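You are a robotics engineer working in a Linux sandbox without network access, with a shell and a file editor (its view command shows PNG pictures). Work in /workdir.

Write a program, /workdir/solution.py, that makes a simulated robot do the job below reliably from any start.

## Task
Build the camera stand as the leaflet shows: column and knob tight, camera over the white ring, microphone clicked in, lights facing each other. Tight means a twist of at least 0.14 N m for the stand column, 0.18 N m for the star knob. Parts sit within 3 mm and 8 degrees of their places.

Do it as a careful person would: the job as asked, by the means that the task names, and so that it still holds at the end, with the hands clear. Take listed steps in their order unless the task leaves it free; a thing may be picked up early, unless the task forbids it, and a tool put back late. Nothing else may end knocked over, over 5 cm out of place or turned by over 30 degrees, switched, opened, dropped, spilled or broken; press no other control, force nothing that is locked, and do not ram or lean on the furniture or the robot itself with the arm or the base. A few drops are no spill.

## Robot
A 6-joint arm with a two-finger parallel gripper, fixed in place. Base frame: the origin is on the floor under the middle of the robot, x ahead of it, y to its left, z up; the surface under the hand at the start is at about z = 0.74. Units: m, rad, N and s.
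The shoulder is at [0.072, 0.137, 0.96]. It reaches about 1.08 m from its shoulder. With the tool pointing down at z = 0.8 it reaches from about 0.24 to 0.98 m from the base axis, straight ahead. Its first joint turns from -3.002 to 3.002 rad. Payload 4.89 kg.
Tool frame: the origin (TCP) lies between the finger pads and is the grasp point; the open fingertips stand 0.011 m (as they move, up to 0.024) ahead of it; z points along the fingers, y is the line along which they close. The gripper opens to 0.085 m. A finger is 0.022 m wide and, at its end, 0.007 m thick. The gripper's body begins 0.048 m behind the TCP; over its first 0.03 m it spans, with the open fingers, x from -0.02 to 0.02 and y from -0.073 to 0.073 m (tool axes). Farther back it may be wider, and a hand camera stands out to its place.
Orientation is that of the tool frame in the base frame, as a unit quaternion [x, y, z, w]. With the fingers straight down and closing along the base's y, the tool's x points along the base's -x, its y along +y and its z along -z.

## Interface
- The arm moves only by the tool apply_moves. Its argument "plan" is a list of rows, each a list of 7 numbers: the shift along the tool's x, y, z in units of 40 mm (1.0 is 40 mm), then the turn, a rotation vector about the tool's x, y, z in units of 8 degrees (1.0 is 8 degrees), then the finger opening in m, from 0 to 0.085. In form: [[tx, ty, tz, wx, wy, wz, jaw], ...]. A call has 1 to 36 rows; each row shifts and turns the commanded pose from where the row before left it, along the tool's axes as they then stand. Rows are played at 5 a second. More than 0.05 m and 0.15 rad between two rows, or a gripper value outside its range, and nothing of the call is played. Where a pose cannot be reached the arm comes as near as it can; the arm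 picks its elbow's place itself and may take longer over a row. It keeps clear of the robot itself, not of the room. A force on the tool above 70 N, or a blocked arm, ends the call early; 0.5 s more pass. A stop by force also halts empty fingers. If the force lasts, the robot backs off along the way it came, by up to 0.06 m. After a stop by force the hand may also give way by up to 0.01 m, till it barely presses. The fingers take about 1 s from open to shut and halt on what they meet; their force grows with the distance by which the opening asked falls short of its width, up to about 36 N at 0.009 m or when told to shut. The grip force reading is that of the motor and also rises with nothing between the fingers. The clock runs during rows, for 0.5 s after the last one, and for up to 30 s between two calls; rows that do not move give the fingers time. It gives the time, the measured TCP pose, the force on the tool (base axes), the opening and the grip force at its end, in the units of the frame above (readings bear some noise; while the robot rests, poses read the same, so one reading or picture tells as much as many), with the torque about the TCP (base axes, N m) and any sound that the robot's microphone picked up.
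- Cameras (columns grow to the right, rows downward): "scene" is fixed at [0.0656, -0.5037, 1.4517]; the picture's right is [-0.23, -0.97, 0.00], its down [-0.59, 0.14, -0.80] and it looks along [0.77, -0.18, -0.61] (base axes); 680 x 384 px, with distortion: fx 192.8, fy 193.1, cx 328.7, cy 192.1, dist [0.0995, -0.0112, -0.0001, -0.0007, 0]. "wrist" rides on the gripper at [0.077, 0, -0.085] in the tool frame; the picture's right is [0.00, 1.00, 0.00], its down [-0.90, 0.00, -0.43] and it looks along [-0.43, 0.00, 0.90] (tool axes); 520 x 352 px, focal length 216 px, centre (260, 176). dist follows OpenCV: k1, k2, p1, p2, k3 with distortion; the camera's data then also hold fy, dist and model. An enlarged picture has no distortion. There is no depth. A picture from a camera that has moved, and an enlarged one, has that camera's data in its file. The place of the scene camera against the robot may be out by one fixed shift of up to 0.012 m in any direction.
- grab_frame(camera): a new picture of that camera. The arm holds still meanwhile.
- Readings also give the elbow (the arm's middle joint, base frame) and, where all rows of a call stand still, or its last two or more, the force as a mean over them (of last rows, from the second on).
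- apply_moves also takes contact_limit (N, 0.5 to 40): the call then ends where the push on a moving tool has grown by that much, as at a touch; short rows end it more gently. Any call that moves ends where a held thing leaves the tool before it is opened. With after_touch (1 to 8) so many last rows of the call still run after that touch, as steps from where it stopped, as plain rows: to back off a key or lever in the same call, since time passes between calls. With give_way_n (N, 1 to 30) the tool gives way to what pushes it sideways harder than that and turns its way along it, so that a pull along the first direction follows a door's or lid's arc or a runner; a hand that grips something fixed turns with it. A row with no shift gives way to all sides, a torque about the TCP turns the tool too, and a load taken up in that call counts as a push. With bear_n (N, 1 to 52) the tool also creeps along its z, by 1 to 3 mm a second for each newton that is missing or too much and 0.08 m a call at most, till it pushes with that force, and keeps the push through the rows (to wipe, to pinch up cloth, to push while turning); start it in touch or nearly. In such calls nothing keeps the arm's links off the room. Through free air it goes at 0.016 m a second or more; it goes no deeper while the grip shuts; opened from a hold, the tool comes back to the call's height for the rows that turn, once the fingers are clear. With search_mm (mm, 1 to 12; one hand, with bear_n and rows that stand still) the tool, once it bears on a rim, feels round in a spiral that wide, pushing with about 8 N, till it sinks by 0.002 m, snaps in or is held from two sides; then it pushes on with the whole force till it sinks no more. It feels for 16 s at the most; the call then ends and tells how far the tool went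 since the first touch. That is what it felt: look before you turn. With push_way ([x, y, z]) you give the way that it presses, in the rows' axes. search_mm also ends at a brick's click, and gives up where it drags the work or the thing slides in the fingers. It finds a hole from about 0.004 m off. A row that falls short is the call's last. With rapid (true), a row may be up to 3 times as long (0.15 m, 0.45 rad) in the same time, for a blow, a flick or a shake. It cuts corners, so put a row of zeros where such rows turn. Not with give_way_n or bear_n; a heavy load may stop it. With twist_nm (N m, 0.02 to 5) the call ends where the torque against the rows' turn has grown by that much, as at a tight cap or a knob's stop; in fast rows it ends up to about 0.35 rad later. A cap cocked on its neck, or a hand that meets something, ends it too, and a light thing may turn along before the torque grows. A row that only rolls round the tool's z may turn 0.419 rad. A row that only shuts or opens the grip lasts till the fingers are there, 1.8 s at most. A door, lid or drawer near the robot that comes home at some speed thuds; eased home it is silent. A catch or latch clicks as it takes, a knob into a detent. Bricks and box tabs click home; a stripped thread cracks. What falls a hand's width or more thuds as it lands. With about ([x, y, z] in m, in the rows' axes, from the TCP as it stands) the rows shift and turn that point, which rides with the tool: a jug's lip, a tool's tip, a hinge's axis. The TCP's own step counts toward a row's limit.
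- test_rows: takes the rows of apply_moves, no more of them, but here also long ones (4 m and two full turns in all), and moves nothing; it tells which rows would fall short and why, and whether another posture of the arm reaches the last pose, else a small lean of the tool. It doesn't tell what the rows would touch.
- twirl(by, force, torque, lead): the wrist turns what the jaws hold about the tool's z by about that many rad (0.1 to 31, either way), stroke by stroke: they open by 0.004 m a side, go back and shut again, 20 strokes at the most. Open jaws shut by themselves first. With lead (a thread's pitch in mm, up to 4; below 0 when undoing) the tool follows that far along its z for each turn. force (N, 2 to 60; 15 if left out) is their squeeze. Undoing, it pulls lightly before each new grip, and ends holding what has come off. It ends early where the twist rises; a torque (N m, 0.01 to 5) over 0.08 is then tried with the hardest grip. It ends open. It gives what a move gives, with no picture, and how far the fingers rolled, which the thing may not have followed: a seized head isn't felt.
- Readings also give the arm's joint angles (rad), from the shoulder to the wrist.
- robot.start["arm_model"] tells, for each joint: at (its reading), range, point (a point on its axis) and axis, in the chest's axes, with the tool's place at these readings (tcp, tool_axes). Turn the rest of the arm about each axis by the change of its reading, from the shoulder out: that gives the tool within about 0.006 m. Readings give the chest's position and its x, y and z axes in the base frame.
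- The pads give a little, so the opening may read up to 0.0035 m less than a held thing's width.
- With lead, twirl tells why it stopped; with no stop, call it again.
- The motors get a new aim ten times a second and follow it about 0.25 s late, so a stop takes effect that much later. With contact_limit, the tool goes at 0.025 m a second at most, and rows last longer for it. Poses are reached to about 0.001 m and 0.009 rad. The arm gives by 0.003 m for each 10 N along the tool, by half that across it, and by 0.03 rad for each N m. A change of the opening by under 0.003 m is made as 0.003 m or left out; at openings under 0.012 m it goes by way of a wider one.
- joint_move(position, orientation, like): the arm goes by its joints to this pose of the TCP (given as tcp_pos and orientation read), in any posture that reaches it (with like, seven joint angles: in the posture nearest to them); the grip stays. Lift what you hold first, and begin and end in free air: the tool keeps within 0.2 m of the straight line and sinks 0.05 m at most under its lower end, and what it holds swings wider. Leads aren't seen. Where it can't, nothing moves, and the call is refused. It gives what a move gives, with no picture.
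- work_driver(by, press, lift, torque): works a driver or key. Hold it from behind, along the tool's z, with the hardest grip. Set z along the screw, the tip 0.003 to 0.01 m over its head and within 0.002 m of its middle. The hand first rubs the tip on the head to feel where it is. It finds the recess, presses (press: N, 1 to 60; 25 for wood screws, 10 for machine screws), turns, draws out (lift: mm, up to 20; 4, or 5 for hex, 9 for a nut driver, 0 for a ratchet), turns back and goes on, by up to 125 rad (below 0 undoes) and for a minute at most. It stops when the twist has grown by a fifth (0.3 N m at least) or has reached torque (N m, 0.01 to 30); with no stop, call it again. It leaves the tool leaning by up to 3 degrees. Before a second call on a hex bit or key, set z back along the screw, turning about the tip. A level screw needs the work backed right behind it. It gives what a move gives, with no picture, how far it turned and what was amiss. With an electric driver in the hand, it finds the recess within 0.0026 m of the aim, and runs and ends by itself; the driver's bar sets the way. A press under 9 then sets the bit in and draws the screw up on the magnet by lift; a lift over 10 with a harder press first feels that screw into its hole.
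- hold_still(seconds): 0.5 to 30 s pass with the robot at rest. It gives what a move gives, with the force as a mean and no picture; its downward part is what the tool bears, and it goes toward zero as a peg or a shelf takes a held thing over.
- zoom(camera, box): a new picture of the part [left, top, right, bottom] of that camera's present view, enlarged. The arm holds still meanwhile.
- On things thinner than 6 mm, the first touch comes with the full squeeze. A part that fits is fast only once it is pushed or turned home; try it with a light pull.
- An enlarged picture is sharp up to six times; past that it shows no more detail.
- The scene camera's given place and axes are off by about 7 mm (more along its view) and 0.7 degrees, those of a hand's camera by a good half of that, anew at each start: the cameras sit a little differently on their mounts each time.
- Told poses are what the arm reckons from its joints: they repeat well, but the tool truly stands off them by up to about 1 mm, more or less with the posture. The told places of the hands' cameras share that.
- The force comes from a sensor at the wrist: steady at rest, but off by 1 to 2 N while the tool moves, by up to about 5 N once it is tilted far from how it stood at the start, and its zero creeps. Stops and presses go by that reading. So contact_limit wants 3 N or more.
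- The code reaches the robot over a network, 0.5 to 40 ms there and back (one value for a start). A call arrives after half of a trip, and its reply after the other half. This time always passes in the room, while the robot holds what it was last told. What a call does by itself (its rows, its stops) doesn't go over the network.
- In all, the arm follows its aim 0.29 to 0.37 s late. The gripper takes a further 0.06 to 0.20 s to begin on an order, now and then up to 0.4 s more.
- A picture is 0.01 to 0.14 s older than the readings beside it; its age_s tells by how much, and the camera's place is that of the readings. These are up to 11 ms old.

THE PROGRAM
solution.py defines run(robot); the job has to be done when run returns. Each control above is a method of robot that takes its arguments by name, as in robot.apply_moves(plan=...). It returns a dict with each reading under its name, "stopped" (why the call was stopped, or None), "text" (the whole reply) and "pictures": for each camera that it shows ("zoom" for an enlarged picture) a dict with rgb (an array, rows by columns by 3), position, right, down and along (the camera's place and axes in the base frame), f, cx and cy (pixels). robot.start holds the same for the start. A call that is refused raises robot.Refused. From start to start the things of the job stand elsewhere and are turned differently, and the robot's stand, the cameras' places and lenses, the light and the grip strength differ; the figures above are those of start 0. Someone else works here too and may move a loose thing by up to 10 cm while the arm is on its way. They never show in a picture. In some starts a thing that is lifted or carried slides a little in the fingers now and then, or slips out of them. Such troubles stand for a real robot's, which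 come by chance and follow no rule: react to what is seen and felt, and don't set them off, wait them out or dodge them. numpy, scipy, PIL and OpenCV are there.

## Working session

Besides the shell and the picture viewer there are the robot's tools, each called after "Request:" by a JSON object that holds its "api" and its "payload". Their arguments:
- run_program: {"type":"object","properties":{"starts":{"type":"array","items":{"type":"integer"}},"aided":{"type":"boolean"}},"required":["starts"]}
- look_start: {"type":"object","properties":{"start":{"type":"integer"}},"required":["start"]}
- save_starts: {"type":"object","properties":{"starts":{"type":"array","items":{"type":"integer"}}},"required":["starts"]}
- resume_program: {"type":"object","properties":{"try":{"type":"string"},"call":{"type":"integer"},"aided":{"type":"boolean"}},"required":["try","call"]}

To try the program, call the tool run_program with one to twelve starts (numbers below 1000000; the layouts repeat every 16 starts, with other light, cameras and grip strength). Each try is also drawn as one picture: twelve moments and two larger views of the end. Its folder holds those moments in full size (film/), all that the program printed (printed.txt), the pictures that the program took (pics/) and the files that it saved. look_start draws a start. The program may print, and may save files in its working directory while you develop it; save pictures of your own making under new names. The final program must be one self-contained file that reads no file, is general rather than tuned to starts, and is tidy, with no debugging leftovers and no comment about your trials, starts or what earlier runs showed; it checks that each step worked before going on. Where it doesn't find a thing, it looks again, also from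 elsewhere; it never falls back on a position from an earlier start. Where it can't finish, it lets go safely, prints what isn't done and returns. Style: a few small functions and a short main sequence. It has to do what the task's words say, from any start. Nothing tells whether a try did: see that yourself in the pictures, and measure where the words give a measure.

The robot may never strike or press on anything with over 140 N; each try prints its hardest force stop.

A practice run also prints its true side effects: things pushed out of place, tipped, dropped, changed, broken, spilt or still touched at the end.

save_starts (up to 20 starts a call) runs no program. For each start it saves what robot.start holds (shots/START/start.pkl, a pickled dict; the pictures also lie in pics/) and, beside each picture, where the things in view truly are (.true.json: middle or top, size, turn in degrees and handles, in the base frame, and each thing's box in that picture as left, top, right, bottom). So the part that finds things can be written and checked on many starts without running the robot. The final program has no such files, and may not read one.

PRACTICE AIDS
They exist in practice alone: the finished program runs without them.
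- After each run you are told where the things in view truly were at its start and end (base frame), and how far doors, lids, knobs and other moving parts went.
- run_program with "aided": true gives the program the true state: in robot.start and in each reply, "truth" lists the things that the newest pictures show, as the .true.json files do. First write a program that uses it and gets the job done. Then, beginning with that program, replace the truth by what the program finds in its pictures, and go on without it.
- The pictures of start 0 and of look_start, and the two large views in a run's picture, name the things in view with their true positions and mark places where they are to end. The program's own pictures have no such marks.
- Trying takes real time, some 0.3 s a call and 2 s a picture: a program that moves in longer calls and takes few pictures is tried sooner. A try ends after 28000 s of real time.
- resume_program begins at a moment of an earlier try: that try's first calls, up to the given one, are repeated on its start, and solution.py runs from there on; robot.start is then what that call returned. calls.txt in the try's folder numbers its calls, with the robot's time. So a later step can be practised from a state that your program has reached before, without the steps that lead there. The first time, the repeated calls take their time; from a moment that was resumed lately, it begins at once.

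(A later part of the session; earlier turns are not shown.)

```bash
cd /workdir; cat src/d_view.py src/e_find.py
```

```text
# ---------------------------------------------------------------- pictures and fitting

def paint_match(rgb):
    """How well colours agree with each paint, from 0 to 1; the last axis runs over the paints."""
    red, green, blue = np.moveaxis(rgb, -1, 0)
    bright, anything = rgb.max(-1), np.ones(red.shape, np.float32)
    chroma = (bright - rgb.min(-1)) / (bright + 20)
    hue = (green - blue) / (np.abs(red - blue) + 5)
    warm = ramp(chroma, 0.25, 0.42) * (red > green) * (red > blue)
    return np.stack([anything,
                     ramp(bright, 105, 70) * ramp(chroma, 0.4, 0.25),
                     warm * ramp(hue, 0.22, 0.13),
                     warm * ramp(hue, 0.1, 0.18) * ramp(hue, 0.55, 0.45),
                     warm * ramp(hue, 0.45, 0.55),
                     ramp(bright, 60, 100) * ramp(chroma, 0.35, 0.22),
                     anything,
                     ramp((blue - red) / (blue + 20), 0.15, 0.28)], -1)


class View:
    """A picture of the wrist camera, with the hand as it stood."""
    mount_error = np.eye(4)

    def __init__(self, picture, jaw):
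        self.rgb = cv2.GaussianBlur(picture["rgb"].astype(np.float32), (0, 0), 0.7)
        self.told = shift(picture["position"])
        self.told[:3, :3] = Rotation.from_matrix(np.array([picture[k] for k in ("right", "down", "along")]).T).as_matrix()
        self.focal, self.centre = picture["f"], np.array([picture["cx"], picture["cy"]]) - 0.5
        self.tool = self.told @ inverse(CAMERA_MOUNT)
        self.hand = hand_shape(jaw)
        self.blockers = [(self.hand, self.tool)]

    @property
    def pose(self):
        return self.told @ View.mount_error

    def project(self, points):
        local = carry(inverse(self.pose), points)
        depth = np.maximum(local[..., 2], 0.01)
        return local[..., :2] / depth[..., None] * self.focal + self.centre, depth

    def contains(self, pixels, margin=2):
        return ((pixels > margin) & (pixels < np.array(self.rgb.shape[1::-1]) - 1 - margin)).all(-1)

    def free_of_hand(self):
        """A mask of the pixels that the fingers don't cover."""
        mask = np.zeros(self.rgb.shape[:2], np.uint8)
        mask[3:-3, 3:-3] = 1
        for centre, half in zip(self.hand.centres[1:], self.hand.halves[1:]):
            corners = carry(self.tool, centre + (half + 2 * MM) * grid(*[[-1, 1]] * 3))
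            cv2.fillConvexPoly(mask, cv2.convexHull(self.project(corners)[0].astype(np.int32)), 0)
        return mask

    def colours(self, pixels):
        return cv2.remap(self.rgb, pixels.astype(np.float32), None, cv2.INTER_LINEAR, borderMode=cv2.BORDER_REPLICATE)


Edges = namedtuple("Edges", "points pulls offsets strength pixel groups")


def measure_edges(shape, pose, view, reach, others=(), held=False):
    """Looks across each visible edge of a model for edges in the picture that suit its paint."""
    eye = view.pose[:3, 3]
    pixel, depth = view.project(carry(pose, shape.middle))
    if not view.contains(pixel, -view.focal * shape.radius / depth):
        return None
    points, tangents, normals, paints, groups = shape.outline(carry(inverse(pose), eye))
    points, tangents, normals = carry(pose, points), tangents @ pose[:3, :3].T, normals @ pose[:3, :3].T
    pixels, depth = view.project(points)
    shows = view.contains(pixels, 4)
    for other, other_pose in [*view.blockers, *others]:
        back = inverse(other_pose)
        shows[shows] = ~other.hides(carry(back, points[shows]), carry(back, eye), 0.0 if other is view.hand else 2.5 * MM)
    if shows.sum() < 6:
        return None
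    points, tangents, normals, paints, groups, pixels = (a[shows] for a in (points, tangents, normals, paints, groups, pixels))
    along = unit(view.project(points + tangents * MM)[0] - pixels)
    across = along[:, ::-1] * [1, -1]
    gain = ((view.project(points + normals * 0.1 * MM)[0] - pixels) * across).sum(1) / (0.1 * MM)
    across, pixel = across * np.sign(gain)[:, None], 1 / np.abs(gain)
    stride = max(1.0, reach / np.median(pixel) / 25)
    count = int(np.clip(reach / np.median(pixel) / stride, 3, 25))
    steps = np.arange(-count - 3, count + 4) * stride
    line = pixels[:, None] + steps[:, None] * across[:, None]
    profile = sum(view.colours(line + k * along[:, None]) for k in (-2, -1, 0, 1, 2)) / 5
    change = (profile[:, 2:] - profile[:, :-2]) / (profile[:, 2:] + profile[:, :-2] + 60).mean(-1, keepdims=True)
    polarity = np.select([np.isin(paints, (BLACK, DARK)), paints == WHITE], [1, -1], 0)[:, None]
    slope = np.where(polarity != 0, np.maximum(change.mean(-1) * polarity, 0), length(change) / 1.7)
    before, here, after = slope[:, 1:-3], slope[:, 2:-2], slope[:, 3:-1]
    inside = np.take_along_axis(paint_match(profile[:, :-6]), paints[:, None, None], -1)[..., 0]
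    strength = (here >= before) * (here > after) * here ** 2 / (here ** 2 + 0.025 ** 2) * inside
    fraction = np.clip((after - before) / (2 * (2 * here - before - after) + 1e-9), -0.5, 0.5)
    offsets = (steps[3:-3] + fraction * stride) * pixel[:, None]
    return Edges(points, normals, offsets, strength * (0.6 + 0.4 * ramp(here, 0, 0.15)), pixel * stride, groups)


def pull(edges, moved, width):
    """For each model edge: the offset of the picture's edge that it is drawn to, and the weight of that."""
    width = np.maximum(width, 0.9 * edges.pixel)[:, None]
    weights = edges.strength * np.exp(-0.5 * ((edges.offsets - moved[:, None]) / width) ** 2)
    total = weights.sum(1)
    return (weights * edges.offsets).sum(1) / (total + 1e-9), np.minimum(weights.max(1), 1) / width[:, 0] ** 2


def solve(found, jacobians, prior, drift, reach, last):
    """Annealed least squares over the edges of several views, with a prior that undoes the drift so far."""
    step = np.zeros(len(prior))
    for width in np.geomspace(reach * 0.6, last, 7):
        matrix, vector = prior.copy(), -prior @ drift
        for edges, jacobian in zip(found, jacobians):
            offsets, weights = pull(edges, jacobian @ step, width)
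            matrix += jacobian.T @ (jacobian * weights[:, None])
            vector += jacobian.T @ (weights * offsets)
        step = np.linalg.solve(matrix, vector)
    return step


def rigid_jacobian(edges, centre):
    return np.hstack([edges.pulls, np.cross(edges.points - centre, edges.pulls)])


def balance(groups):
    """Weights that keep long edges from outvoting short ones."""
    weights = 1 / np.sqrt(np.bincount(groups)[groups])
    return weights / weights.sum()


def agreement(shape, pose, views, others=(), width=0.6 * MM, few=12):
    """The share of a model's visible edges that the pictures bear out; it falls where only a few are visible."""
    found = [e for e in (measure_edges(shape, pose, v, 3 * width, others) for v in views) if e]
    if not found:
        return 0.0
    support = np.concatenate([(e.strength * np.exp(-0.5 * (e.offsets / np.maximum(width, e.pixel)[:, None]) ** 2)).max(1) for e in found])
    return support @ balance(np.concatenate([e.groups for e in found])) * len(support) / (len(support) + few)


def fit(shape, pose, views, slack, reach, others=(), axes=np.eye(3), centre=None):
    """Moves a model onto the pictures' edges. slack: the spread of its pose along and about the given axes."""
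    basis = np.kron(np.eye(2), axes)
    prior = basis @ np.diag(1 / np.square(slack)) @ basis.T
    drift, centre = np.zeros(6), shape.middle if centre is None else centre
    while True:
        found = [e for e in (measure_edges(shape, pose, v, reach, others) for v in views) if e]
        point = carry(pose, centre)
        step = solve(found, [rigid_jacobian(e, point) for e in found], prior, drift, reach, max(reach / 6, 0.25 * MM))
        pose, drift = shift(step[:3]) @ turn_about(point, step[3:]) @ pose, drift + step
        if reach < 1.3 * MM:
            return pose
        reach *= 0.55


def calibrate(shape, pose, views):
    """Finds how the camera sits on its mount from pictures, taken from all sides, of a thing that lies on the table."""
    prior = np.diag(1 / np.square([0.02, 0.02, 1e-5, 1e-4, 1e-4, 0.05] + [5 * MM] * 3 + [0.01] * 3))
    drift = np.zeros(12)
    for reach in np.array([14, 10, 7, 4, 2.5, 1.5, 1.2]) * MM:
        seen = [(e, v) for e, v in ((measure_edges(shape, pose, v, reach), v) for v in views) if e]
        jacobians = [np.hstack([rigid_jacobian(e, pose[:3, 3]),
                                -rigid_jacobian(e, v.pose[:3, 3]) @ np.kron(np.eye(2), v.pose[:3, :3])]) for e, v in seen]
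        step = solve([e for e, _ in seen], jacobians, prior, drift, reach, reach / 4)
        pose, drift = shift(step[:3]) @ turn_about(pose[:3, 3], step[3:6]) @ pose, drift + step
        View.mount_error = View.mount_error @ shift(step[6:9]) @ turn(step[9:])
    return pose


# ---------------------------------------------------------------- finding things

CELL, LAYER, LAYERS, HEADINGS = 2.5 * MM, 8 * MM, 17, 8
FURNITURE = (BASE, POST_BOARD, MIC_BOARD, LEAFLET)


class Thing:
    """A kind of thing at a pose; it unpacks to (shape, pose)."""

    def __init__(self, kind, pose):
        self.kind, self.shape, self.pose, self.score = kind, kind.shape, pose, 0.0

    def __iter__(self):
        return iter((self.shape, self.pose))

    @property
    def middle(self):
        return carry(self.pose, self.shape.middle)

    def skin(self, count=120):
        """Points spread over the surface."""
        points = self.shape.skin
        return carry(self.pose, points[::len(points) // count + 1])

    def distance(self, points):
        return self.shape.distance(carry(inverse(self.pose), points))


def resting(shape, up, yaw=0.0):
    """The pose in which a shape rests on the plane z = 0, over the origin, with this side up."""
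    pose = turn(yaw * Z) @ turn(np.pi * X if up[2] < -0.99 else swing(up, Z)) @ shift(-shape.middle)
    return shift(-carry(pose, shape.skin)[:, 2].min() * Z) @ pose


class Volume:
    """The space over the table in level layers; each cell tells which edges and paints the pictures show there."""

    def __init__(self, views, centre, reach):
        xs, ys = (np.arange(c - r, c + r, CELL) for c, r in zip(centre, reach))
        self.corner = np.array([xs[0], ys[0], TABLE])
        self.cells = np.zeros((HEADINGS + HIDDEN, LAYERS, len(xs), len(ys)), np.uint16)
        angles = np.arange(HEADINGS, dtype=np.float32)[:, None, None] * np.float32(np.pi / HEADINGS)
        sources = [(v, v.free_of_hand(), cv2.GaussianBlur(v.rgb, (0, 0), v.focal * CELL / (v.pose[2, 3] - TABLE) / 4)) for v in views]
        for layer in range(LAYERS):
            points = grid(xs, ys, [TABLE + layer * LAYER]).reshape(len(xs), len(ys), 3)
            total, count = np.zeros(self.cells[:, 0].shape, np.float32), np.full(points.shape[:2], 0.3, np.float32)
            for view, free, rgb in sources:
                pixels = view.project(points)[0].astype(np.float32)
                seen = cv2.remap(free, pixels, None, cv2.INTER_NEAREST)
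                left, top, wide, high = cv2.boundingRect(seen)
                if min(wide, high) < 3:
                    continue
                part = np.s_[..., top:top + high, left:left + wide]
                flat = cv2.remap(rgb, pixels[part[1:]], None, cv2.INTER_LINEAR)
                along, across = (g / (flat.mean(-1, keepdims=True) + 30) for g in np.gradient(flat, axis=(0, 1)))
                oriented = (along ** 2 - across ** 2).mean(-1) * np.cos(2 * angles) + 2 * (along * across).mean(-1) * np.sin(2 * angles)
                energy = (along ** 2 + across ** 2).mean(-1) + 0.04 ** 2
                total[part] += np.concatenate([np.maximum(oriented / energy, 0), np.moveaxis(paint_match(flat), -1, 0)]) * seen[part]
                count += seen
            self.cells[:, layer] = 255 * total / count

    def mean(self, lookups, floors, size):
        """The mean of the cells at these (channel, layer, x, y) offsets, for every place on each floor."""
        total = np.zeros((floors, *size), np.uint16)
        for channel, layer, x, y in lookups.tolist():
            total += self.cells[channel, layer:layer + floors, x:x + size[0], y:y + size[1]]
        return total * np.float32(1 / 255 / len(lookups))

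    def match(self, pose, outline, floors, count):
        """How well an outline in a resting pose suits each place; yields the best scores with their poses."""
        points, tangents, normals, paints = outline
        points, tangents, normals = carry(pose, points), tangents @ pose[:3, :3].T, normals @ pose[:3, :3].T
        headings = np.round((np.arctan2(tangents[:, 1], tangents[:, 0]) / np.pi + 0.5) * HEADINGS) % HEADINGS
        inside = points - 3.5 * MM * unit(normals * [1, 1, 0])
        low = np.append(np.round(points[:, :2].min(0) / CELL - 2) * CELL, 0)
        edges, painted = (np.column_stack([channels, np.round((p - low)[:, [2, 0, 1]] / [LAYER, CELL, CELL])]).astype(int)
                          for channels, p in ((headings, points), (HEADINGS + paints, inside)))
        size = self.cells.shape[2:] - edges[:, 2:].max(0) - 2
        score = self.mean(edges, floors, size)
        coloured = painted[np.isin(paints, (BLACK, RED, ORANGE, BRASS))]
        if len(coloured):
            score *= 0.15 + self.mean(coloured[:16], floors, size)
        best = score.max(0)
        for _ in range(count):
            _, value, _, (y, x) = cv2.minMaxLoc(best)
            yield value, shift(self.corner - low + [x * CELL, y * CELL, score[:, x, y].argmax() * LAYER]) @ pose
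            cv2.circle(best, (y, x), 8, 0, -1)

    def candidates(self, kind, up, floors):
        """Yields the likely poses of a kind of thing with this side up, the best first."""
        found, shape, rest = [], kind.shape, resting(kind.shape, up)
        sides = [shape.outline(carry(inverse(rest), eye)) for eye in grid([-1, 1], [-1, 1], [4])]
        *outline, groups = (np.concatenate(column) for column in zip(*sides))
        keep = np.flatnonzero((np.abs(outline[1] @ up) < 0.92) & (carry(rest, outline[0])[:, 2] < (LAYERS - floors) * LAYER))
        keep = np.random.default_rng(0).choice(keep, min(len(keep), 64), False, balance(groups[keep]))
        spins = kind.spins if abs(up[2]) > 0.99 else 1
        yaws = np.arange(0, 2 * np.pi / spins - 1e-6, min(8 * MM / shape.radius, 15 * DEG))
        for yaw in yaws:
            found += self.match(turn(yaw * Z) @ rest, [column[keep] for column in outline], floors, 2 + 24 // len(yaws))
        chosen = []
        for _, pose in sorted(found, key=lambda entry: -entry[0])[:100]:
            if not any(alike(kind, pose, other) for other in chosen):
                chosen.append(pose)
                yield pose


def alike(kind, a, b):
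    apart = length(carry(a, kind.shape.middle) - carry(b, kind.shape.middle))
    angle = length(swing(a[:3, 2], b[:3, 2]) if kind.spins > 1 else rotation_between(a, b))
    return apart < 12 * MM and angle < 25 * DEG


def overlap(a, b):
    if length(a.middle - b.middle) > a.shape.radius + b.shape.radius:
        return False
    return min(one.distance(np.vstack([other.skin(), carry(other.pose, other.shape.centres)])).min()
               for one, other in ((a, b), (b, a))) < -3 * MM


def settle(kind, pose, views, known):
    """Fits a roughly placed thing and notes how strongly the pictures speak for it."""
    near = [other for other in known if other.distance(carry(pose, kind.shape.middle)) < 0.1 + kind.shape.radius]
    slack = [5 * MM, 5 * MM, 1e-5, 1e-4, 1e-4, 0.05] if kind in FURNITURE else [3 * MM] * 3 + [0.15] * 3
    thing = Thing(kind, fit(kind.shape, pose, views, slack, 7 * MM, near))
    thing.score = agreement(*thing, views, near, 0.8 * MM, 600 * kind.shape.radius)
    return thing


def polish(thing, views, known):
    """Tries a thing tipped, flipped and slid along its length, and returns what suits the pictures best."""
    kind, pose, middle = thing.kind, thing.pose, thing.shape.middle
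    tips = [turn_about(thing.middle, min(6 * MM / kind.shape.radius, 0.35) * turn(k * 60 * DEG * Z)[:3, 0]) @ pose for k in range(6)]
    flips = [pose @ turn_about(middle, np.pi * axis) for axis in (X, Y, Z) if kind not in (COLLAR, WASHER, WEIGHT, POST)]
    slides = [pose @ shift(step * MM * Z) for step in (-8, 8)]
    tried = [settle(kind, guess, views, known) for guess in [pose, *tips, *slides, *flips]]
    return max(tried, key=lambda t: t.score + 0.02 * t.pose[2, 2] + 0.01 * (t is tried[0]))


def find(kind, volume, views, known, hints=()):
    """The thing of this kind that the pictures bear out best, apart from the known ones."""
    fixed = kind in FURNITURE
    solid = [thing for thing in known if fixed or thing.kind not in (POST_BOARD, MIC_BOARD)]
    tried = []
    for up, count in zip(kind.rests, [8] + [3] * 5):
        poses = chain(hints if count > 3 else [], volume.candidates(kind, up, 1 if fixed else 3))
        for pose in islice((p for p in poses if not any(overlap(Thing(kind, p), other) for other in solid)), count):
            thing = settle(kind, pose, views, known)
            if not any(overlap(thing, other) for other in solid):
                tried.append((thing.score + 0.08 * (count > 3) + 0.15 * (not fixed and any(pose is hint for hint in hints)), thing))
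    return sorted(tried, key=lambda entry: -entry[0])
```

```bash
cd /workdir; cat src/f_arm.py src/g_plan.py
```

```text
# ---------------------------------------------------------------- the arm

SHOULDER = np.array([0.06, 0, 0.96])
UPPER_ARM, FOREARM, SIDE_OFFSET, WRIST_LINK, TOOL_LENGTH = 0.425, 0.392, 0.1333, 0.1, 0.242
DOWN = turn(np.pi * Y)


def wrist_axes(position, pointing):
    """The wrist centre, the arm's forward and sideways directions and the axis of the second wrist joint."""
    wrist = position - TOOL_LENGTH * pointing - SHOULDER
    heading = np.arctan2(wrist[..., 1], wrist[..., 0]) - np.arcsin(np.minimum(SIDE_OFFSET / length(wrist[..., :2]), 1))
    forward = np.stack([np.cos(heading), np.sin(heading), 0 * heading], -1)
    sideways = np.cross(Z, forward)
    return wrist + SHOULDER, forward, sideways, unit(np.cross(pointing, sideways))


def posture(poses):
    """For tool poses: the room left to the joints' limits (rad), the last joint's angle, and the wrist's and elbow's places."""
    pointing = poses[..., :3, 2]
    wrist, forward, sideways, axis = wrist_axes(poses[..., :3, 3], pointing)
    knuckle = wrist - WRIST_LINK * axis
    out, up = ((knuckle - SHOULDER) * forward).sum(-1), knuckle[..., 2] - SHOULDER[2]
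    cosine = (out ** 2 + up ** 2 - UPPER_ARM ** 2 - FOREARM ** 2) / (2 * UPPER_ARM * FOREARM)
    bend = np.arccos(np.clip(cosine, -1, 1))
    lift = np.arctan2(out, up) - np.arctan2(FOREARM * np.sin(bend), UPPER_ARM + FOREARM * np.cos(bend))
    pitch = lift + bend - np.arctan2(-axis[..., 2], (axis * forward).sum(-1))
    roll = np.arctan2((poses[..., :3, 1] * axis).sum(-1), -(poses[..., :3, 0] * axis).sum(-1))
    room = np.min([bend - 0.25, 2.6 - bend, 3.0 - np.abs(roll), pitch + 0.2, 3.6 - pitch,
                   1.15 - np.abs(np.arcsin(np.clip((pointing * sideways).sum(-1), -1, 1)))], 0)
    elbow = SHOULDER + UPPER_ARM * (np.sin(lift)[..., None] * forward + np.cos(lift)[..., None] * Z)
    return room, roll, np.stack([wrist, knuckle, knuckle - SIDE_OFFSET * sideways, elbow], -2)


def glide(start, end, stride=0.035, swerve=0.11):
    """Poses on a straight line after start up to end; the last joint turns the way that keeps it within its range."""
    rolls = posture(np.array([start, end]))[1]
    count = int(max(length(end[:3, 3] - start[:3, 3]) / stride,
                    (length(swing(start[:3, 2], end[:3, 2])) + abs(rolls[1] - rolls[0])) / swerve)) + 1
    share = np.arange(1, count + 1)[:, None] / count
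    position = start[:3, 3] + share * (end[:3, 3] - start[:3, 3])
    pointing = Rotation.from_rotvec(share * swing(start[:3, 2], end[:3, 2])).apply(start[:3, 2].copy())
    axis, roll = wrist_axes(position, pointing)[3], rolls[0] + share * (rolls[1] - rolls[0])
    closing = np.sin(roll) * axis + np.cos(roll) * np.cross(axis, pointing)
    poses = np.tile(np.eye(4), (count, 1, 1))
    poses[:, :3] = np.stack([np.cross(closing, pointing), closing, pointing, position], -1)
    return poses


class Arm:
    """The robot, driven by absolute poses. aim is the pose that it was last told, pose the one that it reads."""

    def __init__(self, robot):
        self.robot, self.jaw = robot, 0.085
        self.note(robot.start)
        self.aim = self.pose

    def note(self, reply):
        self.reply, self.width = reply, reply["grip_width"]
        self.force = np.array(reply.get("mean force", reply["force"]))
        self.pose = shift(reply["tcp_pos"]) @ turn(Rotation.from_quat(reply["orientation"]).as_rotvec())
        return reply

    def rows(self, poses):
        rows = []
        for here, there in zip([self.aim, *poses], poses):
            step, spin = (inverse(here) @ there)[:3, 3], rotation_between(here, there)
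            count = int(max(length(step) / 0.049, length(spin) / 0.148)) + 1
            for k in range(count):
                local = turn(-spin * k / count)[:3, :3] @ step
                rows.append([*(local / count / 0.04).tolist(), *(spin / count / (8 * DEG)).tolist(), self.jaw])
        return rows

    def still(self, count):
        return [[0.0] * 6 + [self.jaw]] * count

    def follow(self, poses, **options):
        """Goes through the poses; tells whether it got to the last one without being stopped."""
        rows = self.rows(poses) + self.still(2)
        for first in range(0, len(rows), 36):
            if self.note(self.robot.apply_moves(plan=rows[first:first + 36], **options))["stopped"]:
                self.aim = self.pose
                return False
        self.aim = poses[-1]
        return True

    def travel(self, poses):
        """Moves through free air, where the reading also corrects the reckoned aim."""
        arrived = self.follow(poses)
        miss = self.pose[:3, 3] - self.aim[:3, 3]
        share = 1.0 if length(miss) > 2.5 * MM else 0.3
        self.aim = shift(share * miss) @ self.aim @ turn(share * rotation_between(self.aim, self.pose))
        return arrived

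    def set_jaw(self, opening):
        self.jaw = float(np.clip(opening, 0, 0.085))
        self.note(self.robot.apply_moves(plan=self.still(4)))

    def picture(self, point=None, radius=0.0):
        """A picture of the wrist camera, enlarged around a point if one is given."""
        if point is None:
            return View(self.robot.grab_frame(camera="wrist")["pictures"]["wrist"], self.width)
        lens = self.robot.start["pictures"]["wrist"]
        size = np.array(lens["rgb"].shape[1::-1], float)
        local = carry(inverse(self.pose @ CAMERA_MOUNT @ View.mount_error), point)
        middle = local[:2] / local[2] * lens["f"] + [lens["cx"], lens["cy"]]
        half = size / 2 * np.clip(lens["f"] * radius * length(local) / local[2] ** 2 / (size[1] / 2), 1 / 6, 0.9)
        middle = np.clip(middle, half, size - half)
        window = [*(middle - half).tolist(), *(middle + half).tolist()]
        return View(self.robot.zoom(camera="wrist", box=window)["pictures"]["zoom"], self.width)


def viewpoints(point, eye, count=24):
    """Tool poses whose camera stands at the eye and sees the point clear of the fingers, rolled all round."""
    sight = shift(eye) @ turn(swing(-Z, unit(point - eye))) @ DOWN
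    return np.array([sight @ turn(k * 2 * np.pi / count * Z) @ turn(12 * DEG * Y) @ shift(-CAMERA_MOUNT[:3, 3])
                     for k in range(count)])


# ---------------------------------------------------------------- planning

HOME = np.array([0.55, -0.1, 1.05])
FINGER_BALLS = ([(x, 3.75, -z, 4) for x in (-7, 0, 7) for z in (4, 11, 19, 27, 34)] +
                [(x, y, 0, 0) for x in (-11, 11) for y in (0, 7.5)] +
                [(s * x, y, -z, r) for s in (1, -1) for x, y, z, r in ((5, 7, 17, 7), (4, 11, 32, 9), (7, 19, 53, 14))])
BODY_BALLS = [(0, 45, -70, 24), (0, 18, -68, 20), (0, 0, -67, 20), (80, 20, -104, 30), (50, 10, -118, 28),
              (0, 5, -104, 44), (0, 5, -140, 46), (0, 5, -185, 48)]


def hand_balls(jaw):
    """Rows of x, y, z and radius that fill the hand at this opening."""
    fingers = np.array(FINGER_BALLS) * MM + [0, jaw / 2, fingertip(jaw), 0]
    side = np.vstack([fingers, np.array(BODY_BALLS) * MM])
    return np.vstack([side, side * [1, -1, 1, 1]])


def gaps(points, radii, things):
    """For each set of balls: the least gap between them and the things."""
    gap = np.full(points.shape[:-1], 0.2)
    for thing in things:
        local = carry(inverse(thing.pose), points)
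        near = (np.abs(local - thing.shape.middle) < (thing.shape.high - thing.shape.low) / 2 + (radii + 0.03)[:, None]).all(-1)
        gap[near] = np.minimum(gap[near], thing.shape.distance(local[near]))
    return (gap - radii).min(-1)


def clearance(tools, balls, things):
    """How far the balls, which ride on the tool, and the arm's links keep from the things."""
    links = posture(tools)[2]
    links = np.concatenate([links[:, :3], links[:, 2:3] + np.array([0.2, 0.4, 0.6])[:, None] * (links[:, 3:] - links[:, 2:3])], 1)
    return gaps(np.concatenate([carry(tools, balls[:, :3]), links], 1), np.append(balls[:, 3], [0.07] * 6), things)


Grip = namedtuple("Grip", "poses width cost")


@cache
def grips_of(kind):
    """The ways to hold a kind of thing: tool poses in its frame, one for each of its spins that look the same."""
    spins, grips = [turn(k * 2 * np.pi / kind.spins * Z) for k in range(kind.spins)], []
    for hold, lean, depth in ((h, a * DEG, d) for h in kind.holds for a in h.leans for d in (1, 3.5, 6, 10, 15)):
        width = hold.width * MM
        pose = shift([0, hold.along * MM, hold.height * MM]) @ turn(hold.yaw * DEG * Z) @ DOWN @ turn(lean * Y)
        pose = pose @ shift((depth * MM - fingertip(width)) * Z)
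        balls = hand_balls(width + 10 * MM)
        if depth + 11 * abs(np.cos(lean)) > 5 and (kind.shape.distance(carry(pose, balls[:, :3])) > balls[:, 3]).all():
            grips.append(Grip(np.array(spins) @ pose, width, 0.3 * (1 - depth / 15) ** 2))
    return grips


def rate(tools, width, things, approach):
    """The cost of gripping or letting go at each tool pose; infinite where the hand doesn't fit or reach."""
    costs = np.full(len(tools), np.inf)
    room = np.minimum(posture(tools)[0], posture(approach(tools))[0])
    good = np.flatnonzero((room > 0.06) & (tools[:, 2, 2] < -0.1) & (np.abs(tools[:, 2, 1]) < 0.6))
    if len(good):
        tools, wide = tools[good], hand_balls(width + 10 * MM)
        gap = np.minimum(clearance(tools, np.vstack([hand_balls(width), wide]), things), clearance(approach(tools), wide, things))
        tilt = np.arccos(np.clip(-tools[:, 2, 2], -1, 1))
        costs[good] = (tilt ** 2 + 3 * tools[:, 2, 1] ** 2 + 0.6 * ramp(room[good], 0.5, 0) ** 2 + 0.25 * ramp(gap, 8 * MM, 1 * MM) +
                       6 * ramp(gap, 1.2 * MM, -1.5 * MM) + np.where(gap < -1.5 * MM, np.inf, 0))
    return costs


def backed_off(tools, distance=0.055):
    return tools @ shift(-distance * Z)


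def ratings(kind, pose, things, rise=None):
    """For each grip: the least cost of taking a thing at a pose (or of lowering it there from a rise), and the spin for it."""
    grips = grips_of(kind)
    tools, widths = pose @ np.array([grip.poses for grip in grips]), np.array([grip.width for grip in grips])
    costs = np.zeros(tools.shape[:2])
    approach = backed_off if rise is None else lambda poses: shift(rise * Z) @ poses
    for width in set(widths):
        costs[widths == width] = rate(tools[widths == width].reshape(-1, 4, 4), width, things, approach).reshape(-1, kind.spins)
    costs += 0.01 * posture(tools)[1] ** 2
    return costs.min(1), costs.argmin(1)


def route(start, goal, balls, things):
    """The corners of a clear way for the tool: straight if that is free, else over the things."""
    ends, best = clearance(np.array([start, goal]), balls, things), (0.0, None)
    for rise, (pull, upright) in product((None, 0, 0.04, 0.09, 0.15, 0.22), ((0, 0), (0.15, 0), (0.3, 0.5), (0.5, 1))):
        corners = [start, goal]
        for end in (goal, start) if rise is not None else ():
            place = np.append(end[:2, 3] + pull * (HOME - end[:3, 3])[:2], max(start[2, 3], goal[2, 3]) + rise)
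            corners.insert(1, shift(place) @ turn(upright * swing(end[:3, 2], -Z)) @ shift(-end[:3, 3]) @ end)
        path = np.concatenate([glide(a, b, 0.01, 0.05) for a, b in zip(corners, corners[1:])])
        if posture(path)[0].min() < min(0.03, posture(start)[0] - 0.02):
            continue
        need = np.min([np.minimum(gap - 1.5 * MM + 0.15 * length(path[:, :3, 3] - end[:3, 3]), 20 * MM)
                       for gap, end in zip(ends, (start, goal))], 0)
        spare = (clearance(path, balls, things) - need).min()
        if spare > 0:
            return corners[1:]
        best = max(best, (spare + 6 * MM, corners[1:]), key=lambda entry: entry[0])
    if best[1] is None:
        raise Trouble("there is no clear way for the hand")
    return best[1]


def free_spots(things, count):
    """Roomy places on the boards and the base, well within reach."""
    tops = {POST_BOARD: 8, MIC_BOARD: 8, BASE: 18.5}
    spots = np.vstack([carry(t.pose, grid(np.arange(-75, 76, 25), np.arange(-60, 61, 20), [tops[t.kind]]) * MM)
                       for t in things if t.kind in tops])
    room = np.min([t.distance(spots + height * Z) - height * (t.kind in tops) * -3 for t in things for height in (0.03, 0.1)], 0)
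    merit, chosen = np.minimum(room, 0.09) - 0.1 * np.abs(length(spots[:, :2]) - 0.62), []
    for spot in spots[np.argsort(-merit)]:
        if all(length(spot - other) > 0.1 for other in chosen):
            chosen.append(spot)
    return chosen[:count]
```

```bash
cd /workdir; cat src/h_work.py src/i_job.py dev/x_log.py dev/e5.py
```

```text
# ---------------------------------------------------------------- looking, taking and setting down

SEARCH_ORDER = [MIC_BOARD, POST_BOARD, ARM, COLUMN, CUBE, LIGHT, LIGHT, KNOB, MIC, COLLAR, WASHER, WEIGHT, POST, POST, LEAFLET]
SURE = 0.42


class Worker:
    """The robot together with what it knows of the table."""

    def __init__(self, robot):
        self.robot, self.arm = robot, Arm(robot)
        self.room = Thing(ROOM, shift([0.65, -0.15, TABLE]))
        self.built, self.lying = [], []
        self.held = self.grip = self.grip_pose = None

    def around(self, *without):
        return [thing for thing in self.built + self.lying if thing not in (self.held, *without)]

    def obstacles(self, *without):
        return [self.room, *self.around(*without)]

    def carried(self):
        """The held thing, brought up to date with the hand's pose."""
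        self.held.pose = self.arm.pose @ inverse(self.grip_pose)
        return self.held

    def balls(self):
        """Balls that fill the hand and what it holds."""
        skin = Thing(self.held.kind, inverse(self.grip_pose)).skin() if self.held else np.zeros((0, 3))
        return np.vstack([hand_balls(self.arm.width), np.column_stack([skin, np.full(len(skin), MM)])])

    def go(self, goal):
        """Moves through free air."""
        for corner in route(self.arm.aim, goal, self.balls(), self.obstacles()):
            if length(corner - self.arm.aim).max() > 1e-3 and not self.arm.travel(glide(self.arm.aim, corner)):
                raise Trouble(f"the arm was stopped on its way: {self.arm.reply['stopped']}")
        self.check_grip()

    def check_grip(self):
        if self.held and abs(self.arm.width - self.grip.width) > 6 * MM:
            raise Trouble(f"the {self.held.kind.name} is not in the fingers")

    def look(self, point, eye, radius, heading=None):
        """A picture of a point from the eye, or from as near to it as the hand can come."""
        like = self.arm.aim if heading is None else turn(heading * DEG * Z) @ DOWN
        tools = np.concatenate([viewpoints(point, eye + pull * (HOME + 0.1 * Z - eye)) for pull in np.arange(6) * 0.1])
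        costs = np.repeat(np.arange(6), len(tools) // 6) + [length(rotation_between(like, tool)) for tool in tools]
        costs += 100 * ((posture(tools)[0] < 0.1) | (clearance(tools, hand_balls(self.arm.width), self.obstacles()) < 0.02))
        if costs.min() > 100:
            raise Trouble("there is no place to look from")
        self.go(tools[costs.argmin()])
        return self.arm.picture(point, radius)

    def find_base(self):
        """Finds the base, and with it how the camera sits on the hand."""
        views = [View(self.robot.start["pictures"]["wrist"], self.arm.width)]
        for side in (-0.15, -0.4, 0.15):
            views.append(self.look(np.array([0.65, side, TABLE]), np.array([0.5, side, 1.2]), 0.3, 0))
            base = find(BASE, Volume(views, (0.68, -0.1), (0.42, 0.6)), views, [])[0][1]
            middle = base.pose[:3, 3]
            if base.score > 0.35:
                around = [self.look(middle, middle + [x, y, 0.36], 0.15, heading)
                          for x, y, heading in ((-0.12, 0, 0), (0, 0.1, 90), (0.05, 0, 180), (0, -0.1, -90))]
                base.pose = calibrate(*base, around)
                if agreement(*base, around) > 0.5:
                    self.built, self.room.pose = [base], shift(middle)
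                    spot = carry(base.pose, np.array([*WHITE_RING, 18]) * MM)
                    around += [self.look(spot, spot + 0.2 * Z, 0.06, heading) for heading in (-90, 90)]
                    base.pose = calibrate(*base, around)
                    log('calibrated', base.pose[:3, 3], agreement(*base, around), me())
                    return
                View.mount_error = np.eye(4)
        raise Trouble("the base is nowhere to be seen")

    def survey(self, attempt=0):
        """Looks over the whole table and finds everything that isn't built in yet."""
        middle, step = self.room.pose[:3, 3], 0.06 * ((attempt + 1) % 3 - 1)
        sides = np.array([0.45, 0.22, 0, -0.22, -0.45]) + step
        views = [self.look(middle + [-0.04, y, 0], middle + [-0.18 + step, 0.9 * y, 0.42], 0.22, 0) for y in sides]
        views += [self.look(middle + [0.17, y, 0], middle + [0.11 - step, 0.9 * y, 0.43], 0.22, 180) for y in sides[::-1]]
        views += [self.look(middle + [0.4, y, 0.05], middle + [0.05, y / 2, 0.42], 0.3, 180) for y in (0.05, -0.3)]
        volume = Volume(views, middle[:2] + [0.1, 0], (0.44, 0.68))
        base = find(BASE, volume, views, [], [self.built[0].pose])[0][1]
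        log('base', base.score, base.pose[:3, 3])
        self.move_built(base.pose)
        wanted, self.lying = list(SEARCH_ORDER), [self.held] if self.held else []
        for thing in self.built[1:] + self.lying:
            wanted.remove(thing.kind)
        for kind in wanted:
            boards = [t for t in self.lying if t.kind is POST_BOARD and kind is POST]
            hints = [board.pose @ shift(np.array([*at, 8]) * MM) for board in boards for at in POST_HOLDERS]
            tried = find(kind, volume, views, self.around(), hints)
            if tried and tried[0][0] > 0.3:
                self.lying.append(tried[0][1] if kind in FURNITURE else polish(tried[0][1], views, self.around()))
                log('found', kind.name, self.lying[-1].middle, round(self.lying[-1].score, 2), [round(float(s), 2) for s, t in tried if length(t.middle - self.lying[-1].middle) > .02][:1])

    def move_built(self, base_pose):
        motion = base_pose @ inverse(self.built[0].pose)
        for thing in self.built:
            thing.pose = motion @ thing.pose

    def two_pictures(self, tool, point, radius):
        """Pictures of a point from beside a tool pose and then from that pose, so that they give its depth."""
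        views = []
        asides = tool @ np.array([shift(offset) for offset in ([-0.08, 0, 0], [-0.07, 0, -0.04], [0, 0.07, -0.02], [0, -0.07, -0.02],
                                                               [0.06, 0, -0.02], [-0.05, 0, -0.09], [0, 0, -0.08])])
        fits = (posture(asides)[0] > 0.05) & (clearance(asides, self.balls(), self.obstacles()) > 8 * MM)
        for pose in [*asides[fits][:1], tool]:
            self.go(pose)
            views.append(self.arm.picture(point, radius))
            views[-1].blockers += [tuple(self.carried())] if self.held else []
        return views

    def choose_grip(self, thing, goal, rise, upright):
        """How to take a thing: (grip, spin for taking, spin for setting down, the pose to set it down in first or None)."""
        kind, things = thing.kind, self.obstacles(thing)
        grips = grips_of(kind)
        allowed = np.array([0 if not upright or grip.poses[0][2, 2] < -0.999 else np.inf for grip in grips])
        base_costs = np.array([grip.cost for grip in grips])
        taking, spins = ratings(kind, thing.pose, things)
        placing, final_spins = ratings(kind, goal, things, rise)
        total = base_costs + taking + placing + allowed
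        options = [(total.min(), total.argmin(), final_spins, None)]
        for spot, up, yaw in product(free_spots(self.around(thing), 2), kind.rests, np.arange(8) * 45 * DEG) if total.min() > 2.5 else ():
            if kind.spins == ROUND and abs(up[2]) > 0.99 and yaw:
                continue
            stop = shift(spot) @ resting(kind.shape, up, yaw)
            setting, stop_spins = ratings(kind, stop, things, 0.04)
            first = base_costs + taking + setting
            second = min((base_costs + setting + placing + allowed).min(), 6 - 2 * stop[2, 2])
            options.append((first.min() + second + 0.5, first.argmin(), stop_spins, stop))
        cost, index, last_spins, stop = min(options, key=lambda option: option[0])
        if not np.isfinite(cost):
            raise Trouble(f"the {kind.name} can't be gripped where it lies")
        log('grip', kind.name, round(cost, 2), 'direct', round(total.min(), 2), 'lean', round(np.arccos(-grips[index].poses[0][2, 2]) / DEG), 'stop', None if stop is None else stop[:3, 2:].T.round(3).tolist())
        return grips[index], spins[index], last_spins[index], stop

    def inspect(self, thing, tool):
        """Measures a lying thing from close by, ending at this tool pose."""
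        views = self.two_pictures(tool, thing.middle, thing.shape.radius + 8 * MM)
        seen = polish(thing, views, self.around(thing))
        log('inspect', thing.kind.name, round(seen.score, 2), (seen.middle - thing.middle) / MM, 'z', seen.pose[:3, 2], seen.middle)
        if seen.score < SURE:
            raise Trouble(f"the {thing.kind.name} is not where it was")
        thing.pose = seen.pose

    def take(self, thing, goal, rise, upright):
        """Picks a thing up so that it can be put at the goal, setting it down on the way where it has to be gripped anew."""
        measured_from = None
        for _ in range(9):
            grip, spin, last_spin, stop = self.choose_grip(thing, goal, rise, upright)
            tool = thing.pose @ grip.poses[spin]
            if measured_from is None or length(rotation_between(measured_from, tool)) > 50 * DEG:
                self.arm.set_jaw(0.085)
                self.inspect(thing, measured_from := backed_off(tool))
                continue
            self.grasp(thing, tool, grip, last_spin)
            if stop is None:
                return
            self.set_down(stop)
            measured_from = None
        raise Trouble(f"the {thing.kind.name} could not be brought into the right grip")

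    def grasp(self, thing, tool, grip, spin):
        loose = [other for other in self.around(thing) if other.kind not in (POST_BOARD, MIC_BOARD, BASE)]
        openings = grip.width + np.array([20, 16, 13, 10]) * MM
        self.arm.jaw = next((w for w in openings if clearance(tool[None], hand_balls(w), loose)[0] > 2.5 * MM), openings[-1])
        self.go(backed_off(tool, 0.04))
        if not self.arm.follow([tool], contact_limit=6) and length(self.arm.pose[:3, 3] - tool[:3, 3]) > 3 * MM:
            raise Trouble(f"the fingers met something on the way to the {thing.kind.name}")
        self.arm.set_jaw(0)
        log('grasped', self.arm.width, grip.width, self.arm.force, (inverse(tool) @ self.arm.pose)[:3, 3] / MM)
        self.held, self.grip, self.grip_pose = thing, grip, grip.poses[spin] @ inverse(tool) @ self.arm.pose
        self.grip_pose = self.grip_pose @ shift(-(inverse(tool) @ self.arm.pose)[1, 3] * Y)
        self.check_grip()
        self.arm.follow([shift(0.035 * Z) @ self.arm.aim], contact_limit=25)
        self.check_grip()

    def measure_held(self):
        """Sees how the held thing sits in the fingers."""
        thing, before = self.carried(), self.grip_pose
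        view = self.arm.picture(thing.middle, min(thing.shape.radius + 5 * MM, 0.07))
        centre, axes = self.grip_pose[:3, 3], view.tool[:3, :3]
        slips = [(0, 0), *product(np.array([0, 4, 8, 13]) * MM, np.array([-35, -25, -16, -8, 0, 8, 16, 25, 35]) * DEG)]
        tried = [fit(thing.shape, shift(-slide * Z) @ turn_about(carry(thing.pose, centre), pivot * axes[:, 1]) @ thing.pose, [view],
                     [1.5 * MM, 0.3 * MM, 2 * MM, 0.01, 0.08, 0.01], 4 * MM if k else 2 * MM, (), axes, centre)
                 for k, (slide, pivot) in enumerate(slips)]
        scores = np.array([agreement(thing.shape, pose, [view], width=0.4 * MM) for pose in tried]) + 0.03 * (np.arange(len(tried)) == 0)
        self.grip_pose = inverse(tried[np.argmax(scores)]) @ view.tool
        change = inverse(self.grip_pose) @ shift(centre) , inverse(before) @ shift(centre)
        log('held', round(scores[0], 2), round(max(scores), 2), (change[0][:3, 3] - change[1][:3, 3]) / MM, rotation_between(self.grip_pose, before) / DEG)
        if max(scores) < 0.3:
            raise Trouble(f"the {thing.kind.name} doesn't sit in the fingers as it should")

    def let_go(self):
        """Opens the fingers a little and draws the hand back."""
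        if self.held:
            self.carried()
        self.held = None
        self.arm.set_jaw(self.arm.width + 14 * MM)
        self.arm.follow([backed_off(self.arm.aim, 0.05)], contact_limit=12)

    def set_down(self, pose):
        self.go(shift(0.03 * Z) @ pose @ self.grip_pose)
        self.measure_held()
        self.go(shift(0.012 * Z) @ pose @ self.grip_pose)
        self.arm.follow([shift(-4 * MM * Z) @ pose @ self.grip_pose], contact_limit=4)
        log('set down', (self.carried().pose[:3, 3] - pose[:3, 3]) / MM, self.arm.force)
        self.let_go()


# ---------------------------------------------------------------- the leaflet's steps

Step = namedtuple("Step", "kind parent seat depth twist push")


def step(kind, parent, at, height, depth, yaw=0, twist=0.0, push=10):
    """A part goes onto built thing number parent; it is lowered by depth from where the two first meet."""
    return Step(kind, parent, shift(np.array([*at, height]) * MM) @ turn(yaw * DEG * Z), depth * MM, twist, push)


STEPS = [step(COLUMN, 0, STUD, 25, 12, twist=0.3),
         step(COLLAR, 1, (0, 0), 130, 55),
         step(ARM, 1, (0, 0), 146, 39),
         step(WASHER, 1, (0, 0), 162, 23),
         step(KNOB, 1, (0, 0), 171, 14, twist=0.25),
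         step(WEIGHT, 3, PIN, 12, 22),
         step(CUBE, 3, CRADLE, -4.5, 19.5),
         step(MIC, 3, JACK, 13, 9, push=35),
         step(POST, 0, SOCKETS[0], 18, 23),
         step(POST, 0, SOCKETS[1], 18, 23),
         step(LIGHT, 9, (0, 0), 86, 14, yaw=-90),
         step(LIGHT, 10, (0, 0), 86, 14, yaw=90)]


def line_up(worker, step):
    """Brings the held part just over its place, measuring both; returns the tool's pose for the seated part."""
    parent = worker.built[step.parent]
    seat = parent.pose @ step.seat
    entry = carry(seat, step.depth * Z)
    views = worker.two_pictures(shift((step.depth + 0.02) * Z) @ seat @ worker.grip_pose, entry, 0.04)
    others = worker.around(parent)
    slack = [2 * MM, 2 * MM, 1 * MM, 0.002, 0.002, 0.02 if parent.kind is ARM else 0.002]
    pose = fit(*parent, views, slack, 4 * MM, others, centre=carry(step.seat, step.depth * Z))
    score = agreement(parent.shape, pose, views, others)
    log('parent', parent.kind.name, round(score, 2), (carry(pose @ step.seat, step.depth * Z) - entry) / MM, rotation_between(parent.pose, pose) / DEG)
    if score < 0.3:
        raise Trouble(f"the {parent.kind.name} is not where it was")
    parent.pose = pose
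    worker.measure_held()
    seated = parent.pose @ step.seat @ worker.grip_pose
    worker.go(shift((step.depth + 6 * MM) * Z) @ seated)
    return seated


import json, os, pickle, time
np.set_printoptions(precision=4, suppress=True, linewidth=200)
CALLS = [0, 0.0]; SEEN = {}; LAST = []
def me(): return np.r_[View.mount_error[:3,3]/MM, Rotation.from_matrix(View.mount_error[:3,:3]).as_rotvec()/DEG].round(2)
def log(*a):
    with open('log.txt', 'a') as f: print(f'[{CALLS[0]} {CALLS[1]:.0f}s]', *[np.round(x, 3 if abs(x).max() < 1.5 else 1) if isinstance(x, np.ndarray) else x for x in a], file=f)
class Spy:
    def __init__(self, robot): self.r = robot; self.start = robot.start; self.Refused = robot.Refused; [SEEN.setdefault(t['name'], []).append(t['centre']) for t in robot.start.get('truth', []) if t['centre'] not in SEEN.get(t['name'], [])]
    def __getattr__(self, name):
        def call(**kw):
            r = getattr(self.r, name)(**kw); CALLS[0] += 1; CALLS[1] = r.get('time_s', CALLS[1])
            if r.get('stopped') or name == 'twirl' or 'sound' in r['text'] or 'bear_n' in kw:
                log('  <', {k: v for k, v in kw.items() if k != 'plan'}, ' | '.join(l.replace('the force on the tool changed by as much as was asked; the commanded pose now lies on the row\'s line, as far along as the tool got', 'touch') for l in r['text'].split('\n') if not l.startswith(('time_s', 'orientation', 'joint', 'elbow', 'chest', 'truth', 'finger_force'))))
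            if name in ('zoom', 'grab_frame'): LAST[:] = r.get('truth', [])
            for t in r.get('truth', []) if name in ('zoom', 'grab_frame') else []:
                old = SEEN.setdefault(t['name'], [])
                if not any(length(np.array(t['centre']) - o) < .004 for o in old):
                    if len(old) >= 1 + (t['name'] in ('lamp post', 'film light')) and t['centre'][2] < .8: log('   MOVED', t['name'], t['centre'], t.get('yaw'), t.get('tilt'))
                    old.append(t['centre'])
            return r
        return call
KINDS = {k.name: k for k in list(globals().values()) if isinstance(k, Kind)}
def dump(w, name):
    d = dict(mount=View.mount_error, aim=w.arm.aim, jaw=w.arm.jaw, room=w.room.pose, built=[(t.kind.name, t.pose) for t in w.built], lying=[(t.kind.name, t.pose) for t in w.lying], call=CALLS[0], held=w.held and (w.lying.index(w.held), tuple(w.grip), w.grip_pose))
    pickle.dump(d, open(f'state_{name}.pkl', 'wb')); log('STATE', name)
def restore(w, f):
    d = pickle.load(open(f, 'rb')); View.mount_error = d['mount']; w.arm.aim = d['aim']; w.arm.jaw = d['jaw']; w.room.pose = d['room']; CALLS[0] = d['call']
    w.built = [Thing(KINDS[n], p) for n, p in d['built']]; w.lying = [Thing(KINDS[n], p) for n, p in d['lying']]
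    if d.get('held'): w.held, w.grip, w.grip_pose = w.lying[d['held'][0]], Grip(*d['held'][1]), d['held'][2]
def tell(w, *names):
    r = w.robot.grab_frame(camera='scene'); r2 = w.robot.grab_frame(camera='wrist')
    for t in r.get('truth', []) + r2.get('truth', []):
        if any(n in t['name'] for n in names): log('TRUTH', t['name'], t['centre'], t.get('yaw'), t.get('tilt'), t.get('foot_top_z'))
def harness(body, state=None):
    def run(robot):
        import traceback
        robot = Spy(robot)
        if 'wrist' not in robot.start.get('pictures', {}):
            pics = robot.grab_frame(camera='wrist')['pictures']
            robot.start = {**robot.start, **({} if 'tcp_pos' in robot.start else robot.hold_still(seconds=.5)), 'pictures': pics}
        n = CALLS[0]; w = Worker(robot)
        if state: restore(w, '/workdir/runs/' + state); CALLS[0] += n
        try: body(w)
        except Exception: log(traceback.format_exc()[-700:])
    return run
def simple(w,st):
    robot=w.robot; arm=w.arm
    th=[t for t in w.lying if t.kind is st.kind][0]
    log('=====',st.kind.name)
    w.take(th,w.built[st.parent].pose@st.seat,st.depth+.02,st.twist>0)
    seated=line_up(w,st); gap=lambda:(arm.pose-seated)[:3,3]/MM
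    dump(w,f'over{len(w.built)}')
    arm.follow([shift(-8*MM*Z)@seated],contact_limit=6); log('lowered',gap(),arm.force)
    if st.twist:
        for i in range(3):
            r=arm.note(robot.twirl(by=25,force=30,torque=st.twist,lead=1.5 if st.kind is COLUMN else 1.25)); log('tw',gap()); arm.aim=arm.pose; arm.jaw=arm.width
            if r['stopped']: break
    else:
        way=(arm.pose[:3,:3].T@-Z).tolist()
        if gap()[2]>4:
            arm.note(robot.apply_moves(plan=arm.still(4),bear_n=10,search_mm=3,push_way=way)); arm.aim=arm.pose; log('searched',gap())
        arm.follow([shift(-15*MM*Z)@arm.aim],contact_limit=st.push); log('pushed',gap(),arm.force)
        arm.follow([shift((arm.force[2]/3000)*Z)@arm.aim])
    w.let_go(); th.pose=w.built[st.parent].pose@st.seat
    w.lying.remove(th); w.built.append(th)
    v=w.look(th.middle,th.middle+[-.1,0,.2],.12)
    log('expected',th.middle,carry(th.pose,th.shape.skin)[:,2].min().round(4))
    for t in LAST:
        if t['centre'][2]>.85 and t.get('foot_top_z',[0])[0]>.76 or t['name']==st.kind.name: log('  T',t['name'],t['centre'],t['yaw'],t['tilt'],t['foot_top_z'])
    dump(w,str(len(w.built)))
def body(w):
    th=[t for t in w.lying if t.kind is COLUMN][0]; w.held=None; w.arm.aim=w.arm.pose; w.arm.jaw=w.arm.width; w.let_go()
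    w.built[0].pose[2,3]=TABLE
    th.pose=w.built[0].pose@STEPS[0].seat; w.lying.remove(th); w.built.append(th)
    for st in STEPS[1:]: simple(w,st)
run=harness(body,'013_start18/state_colon.pkl')
```

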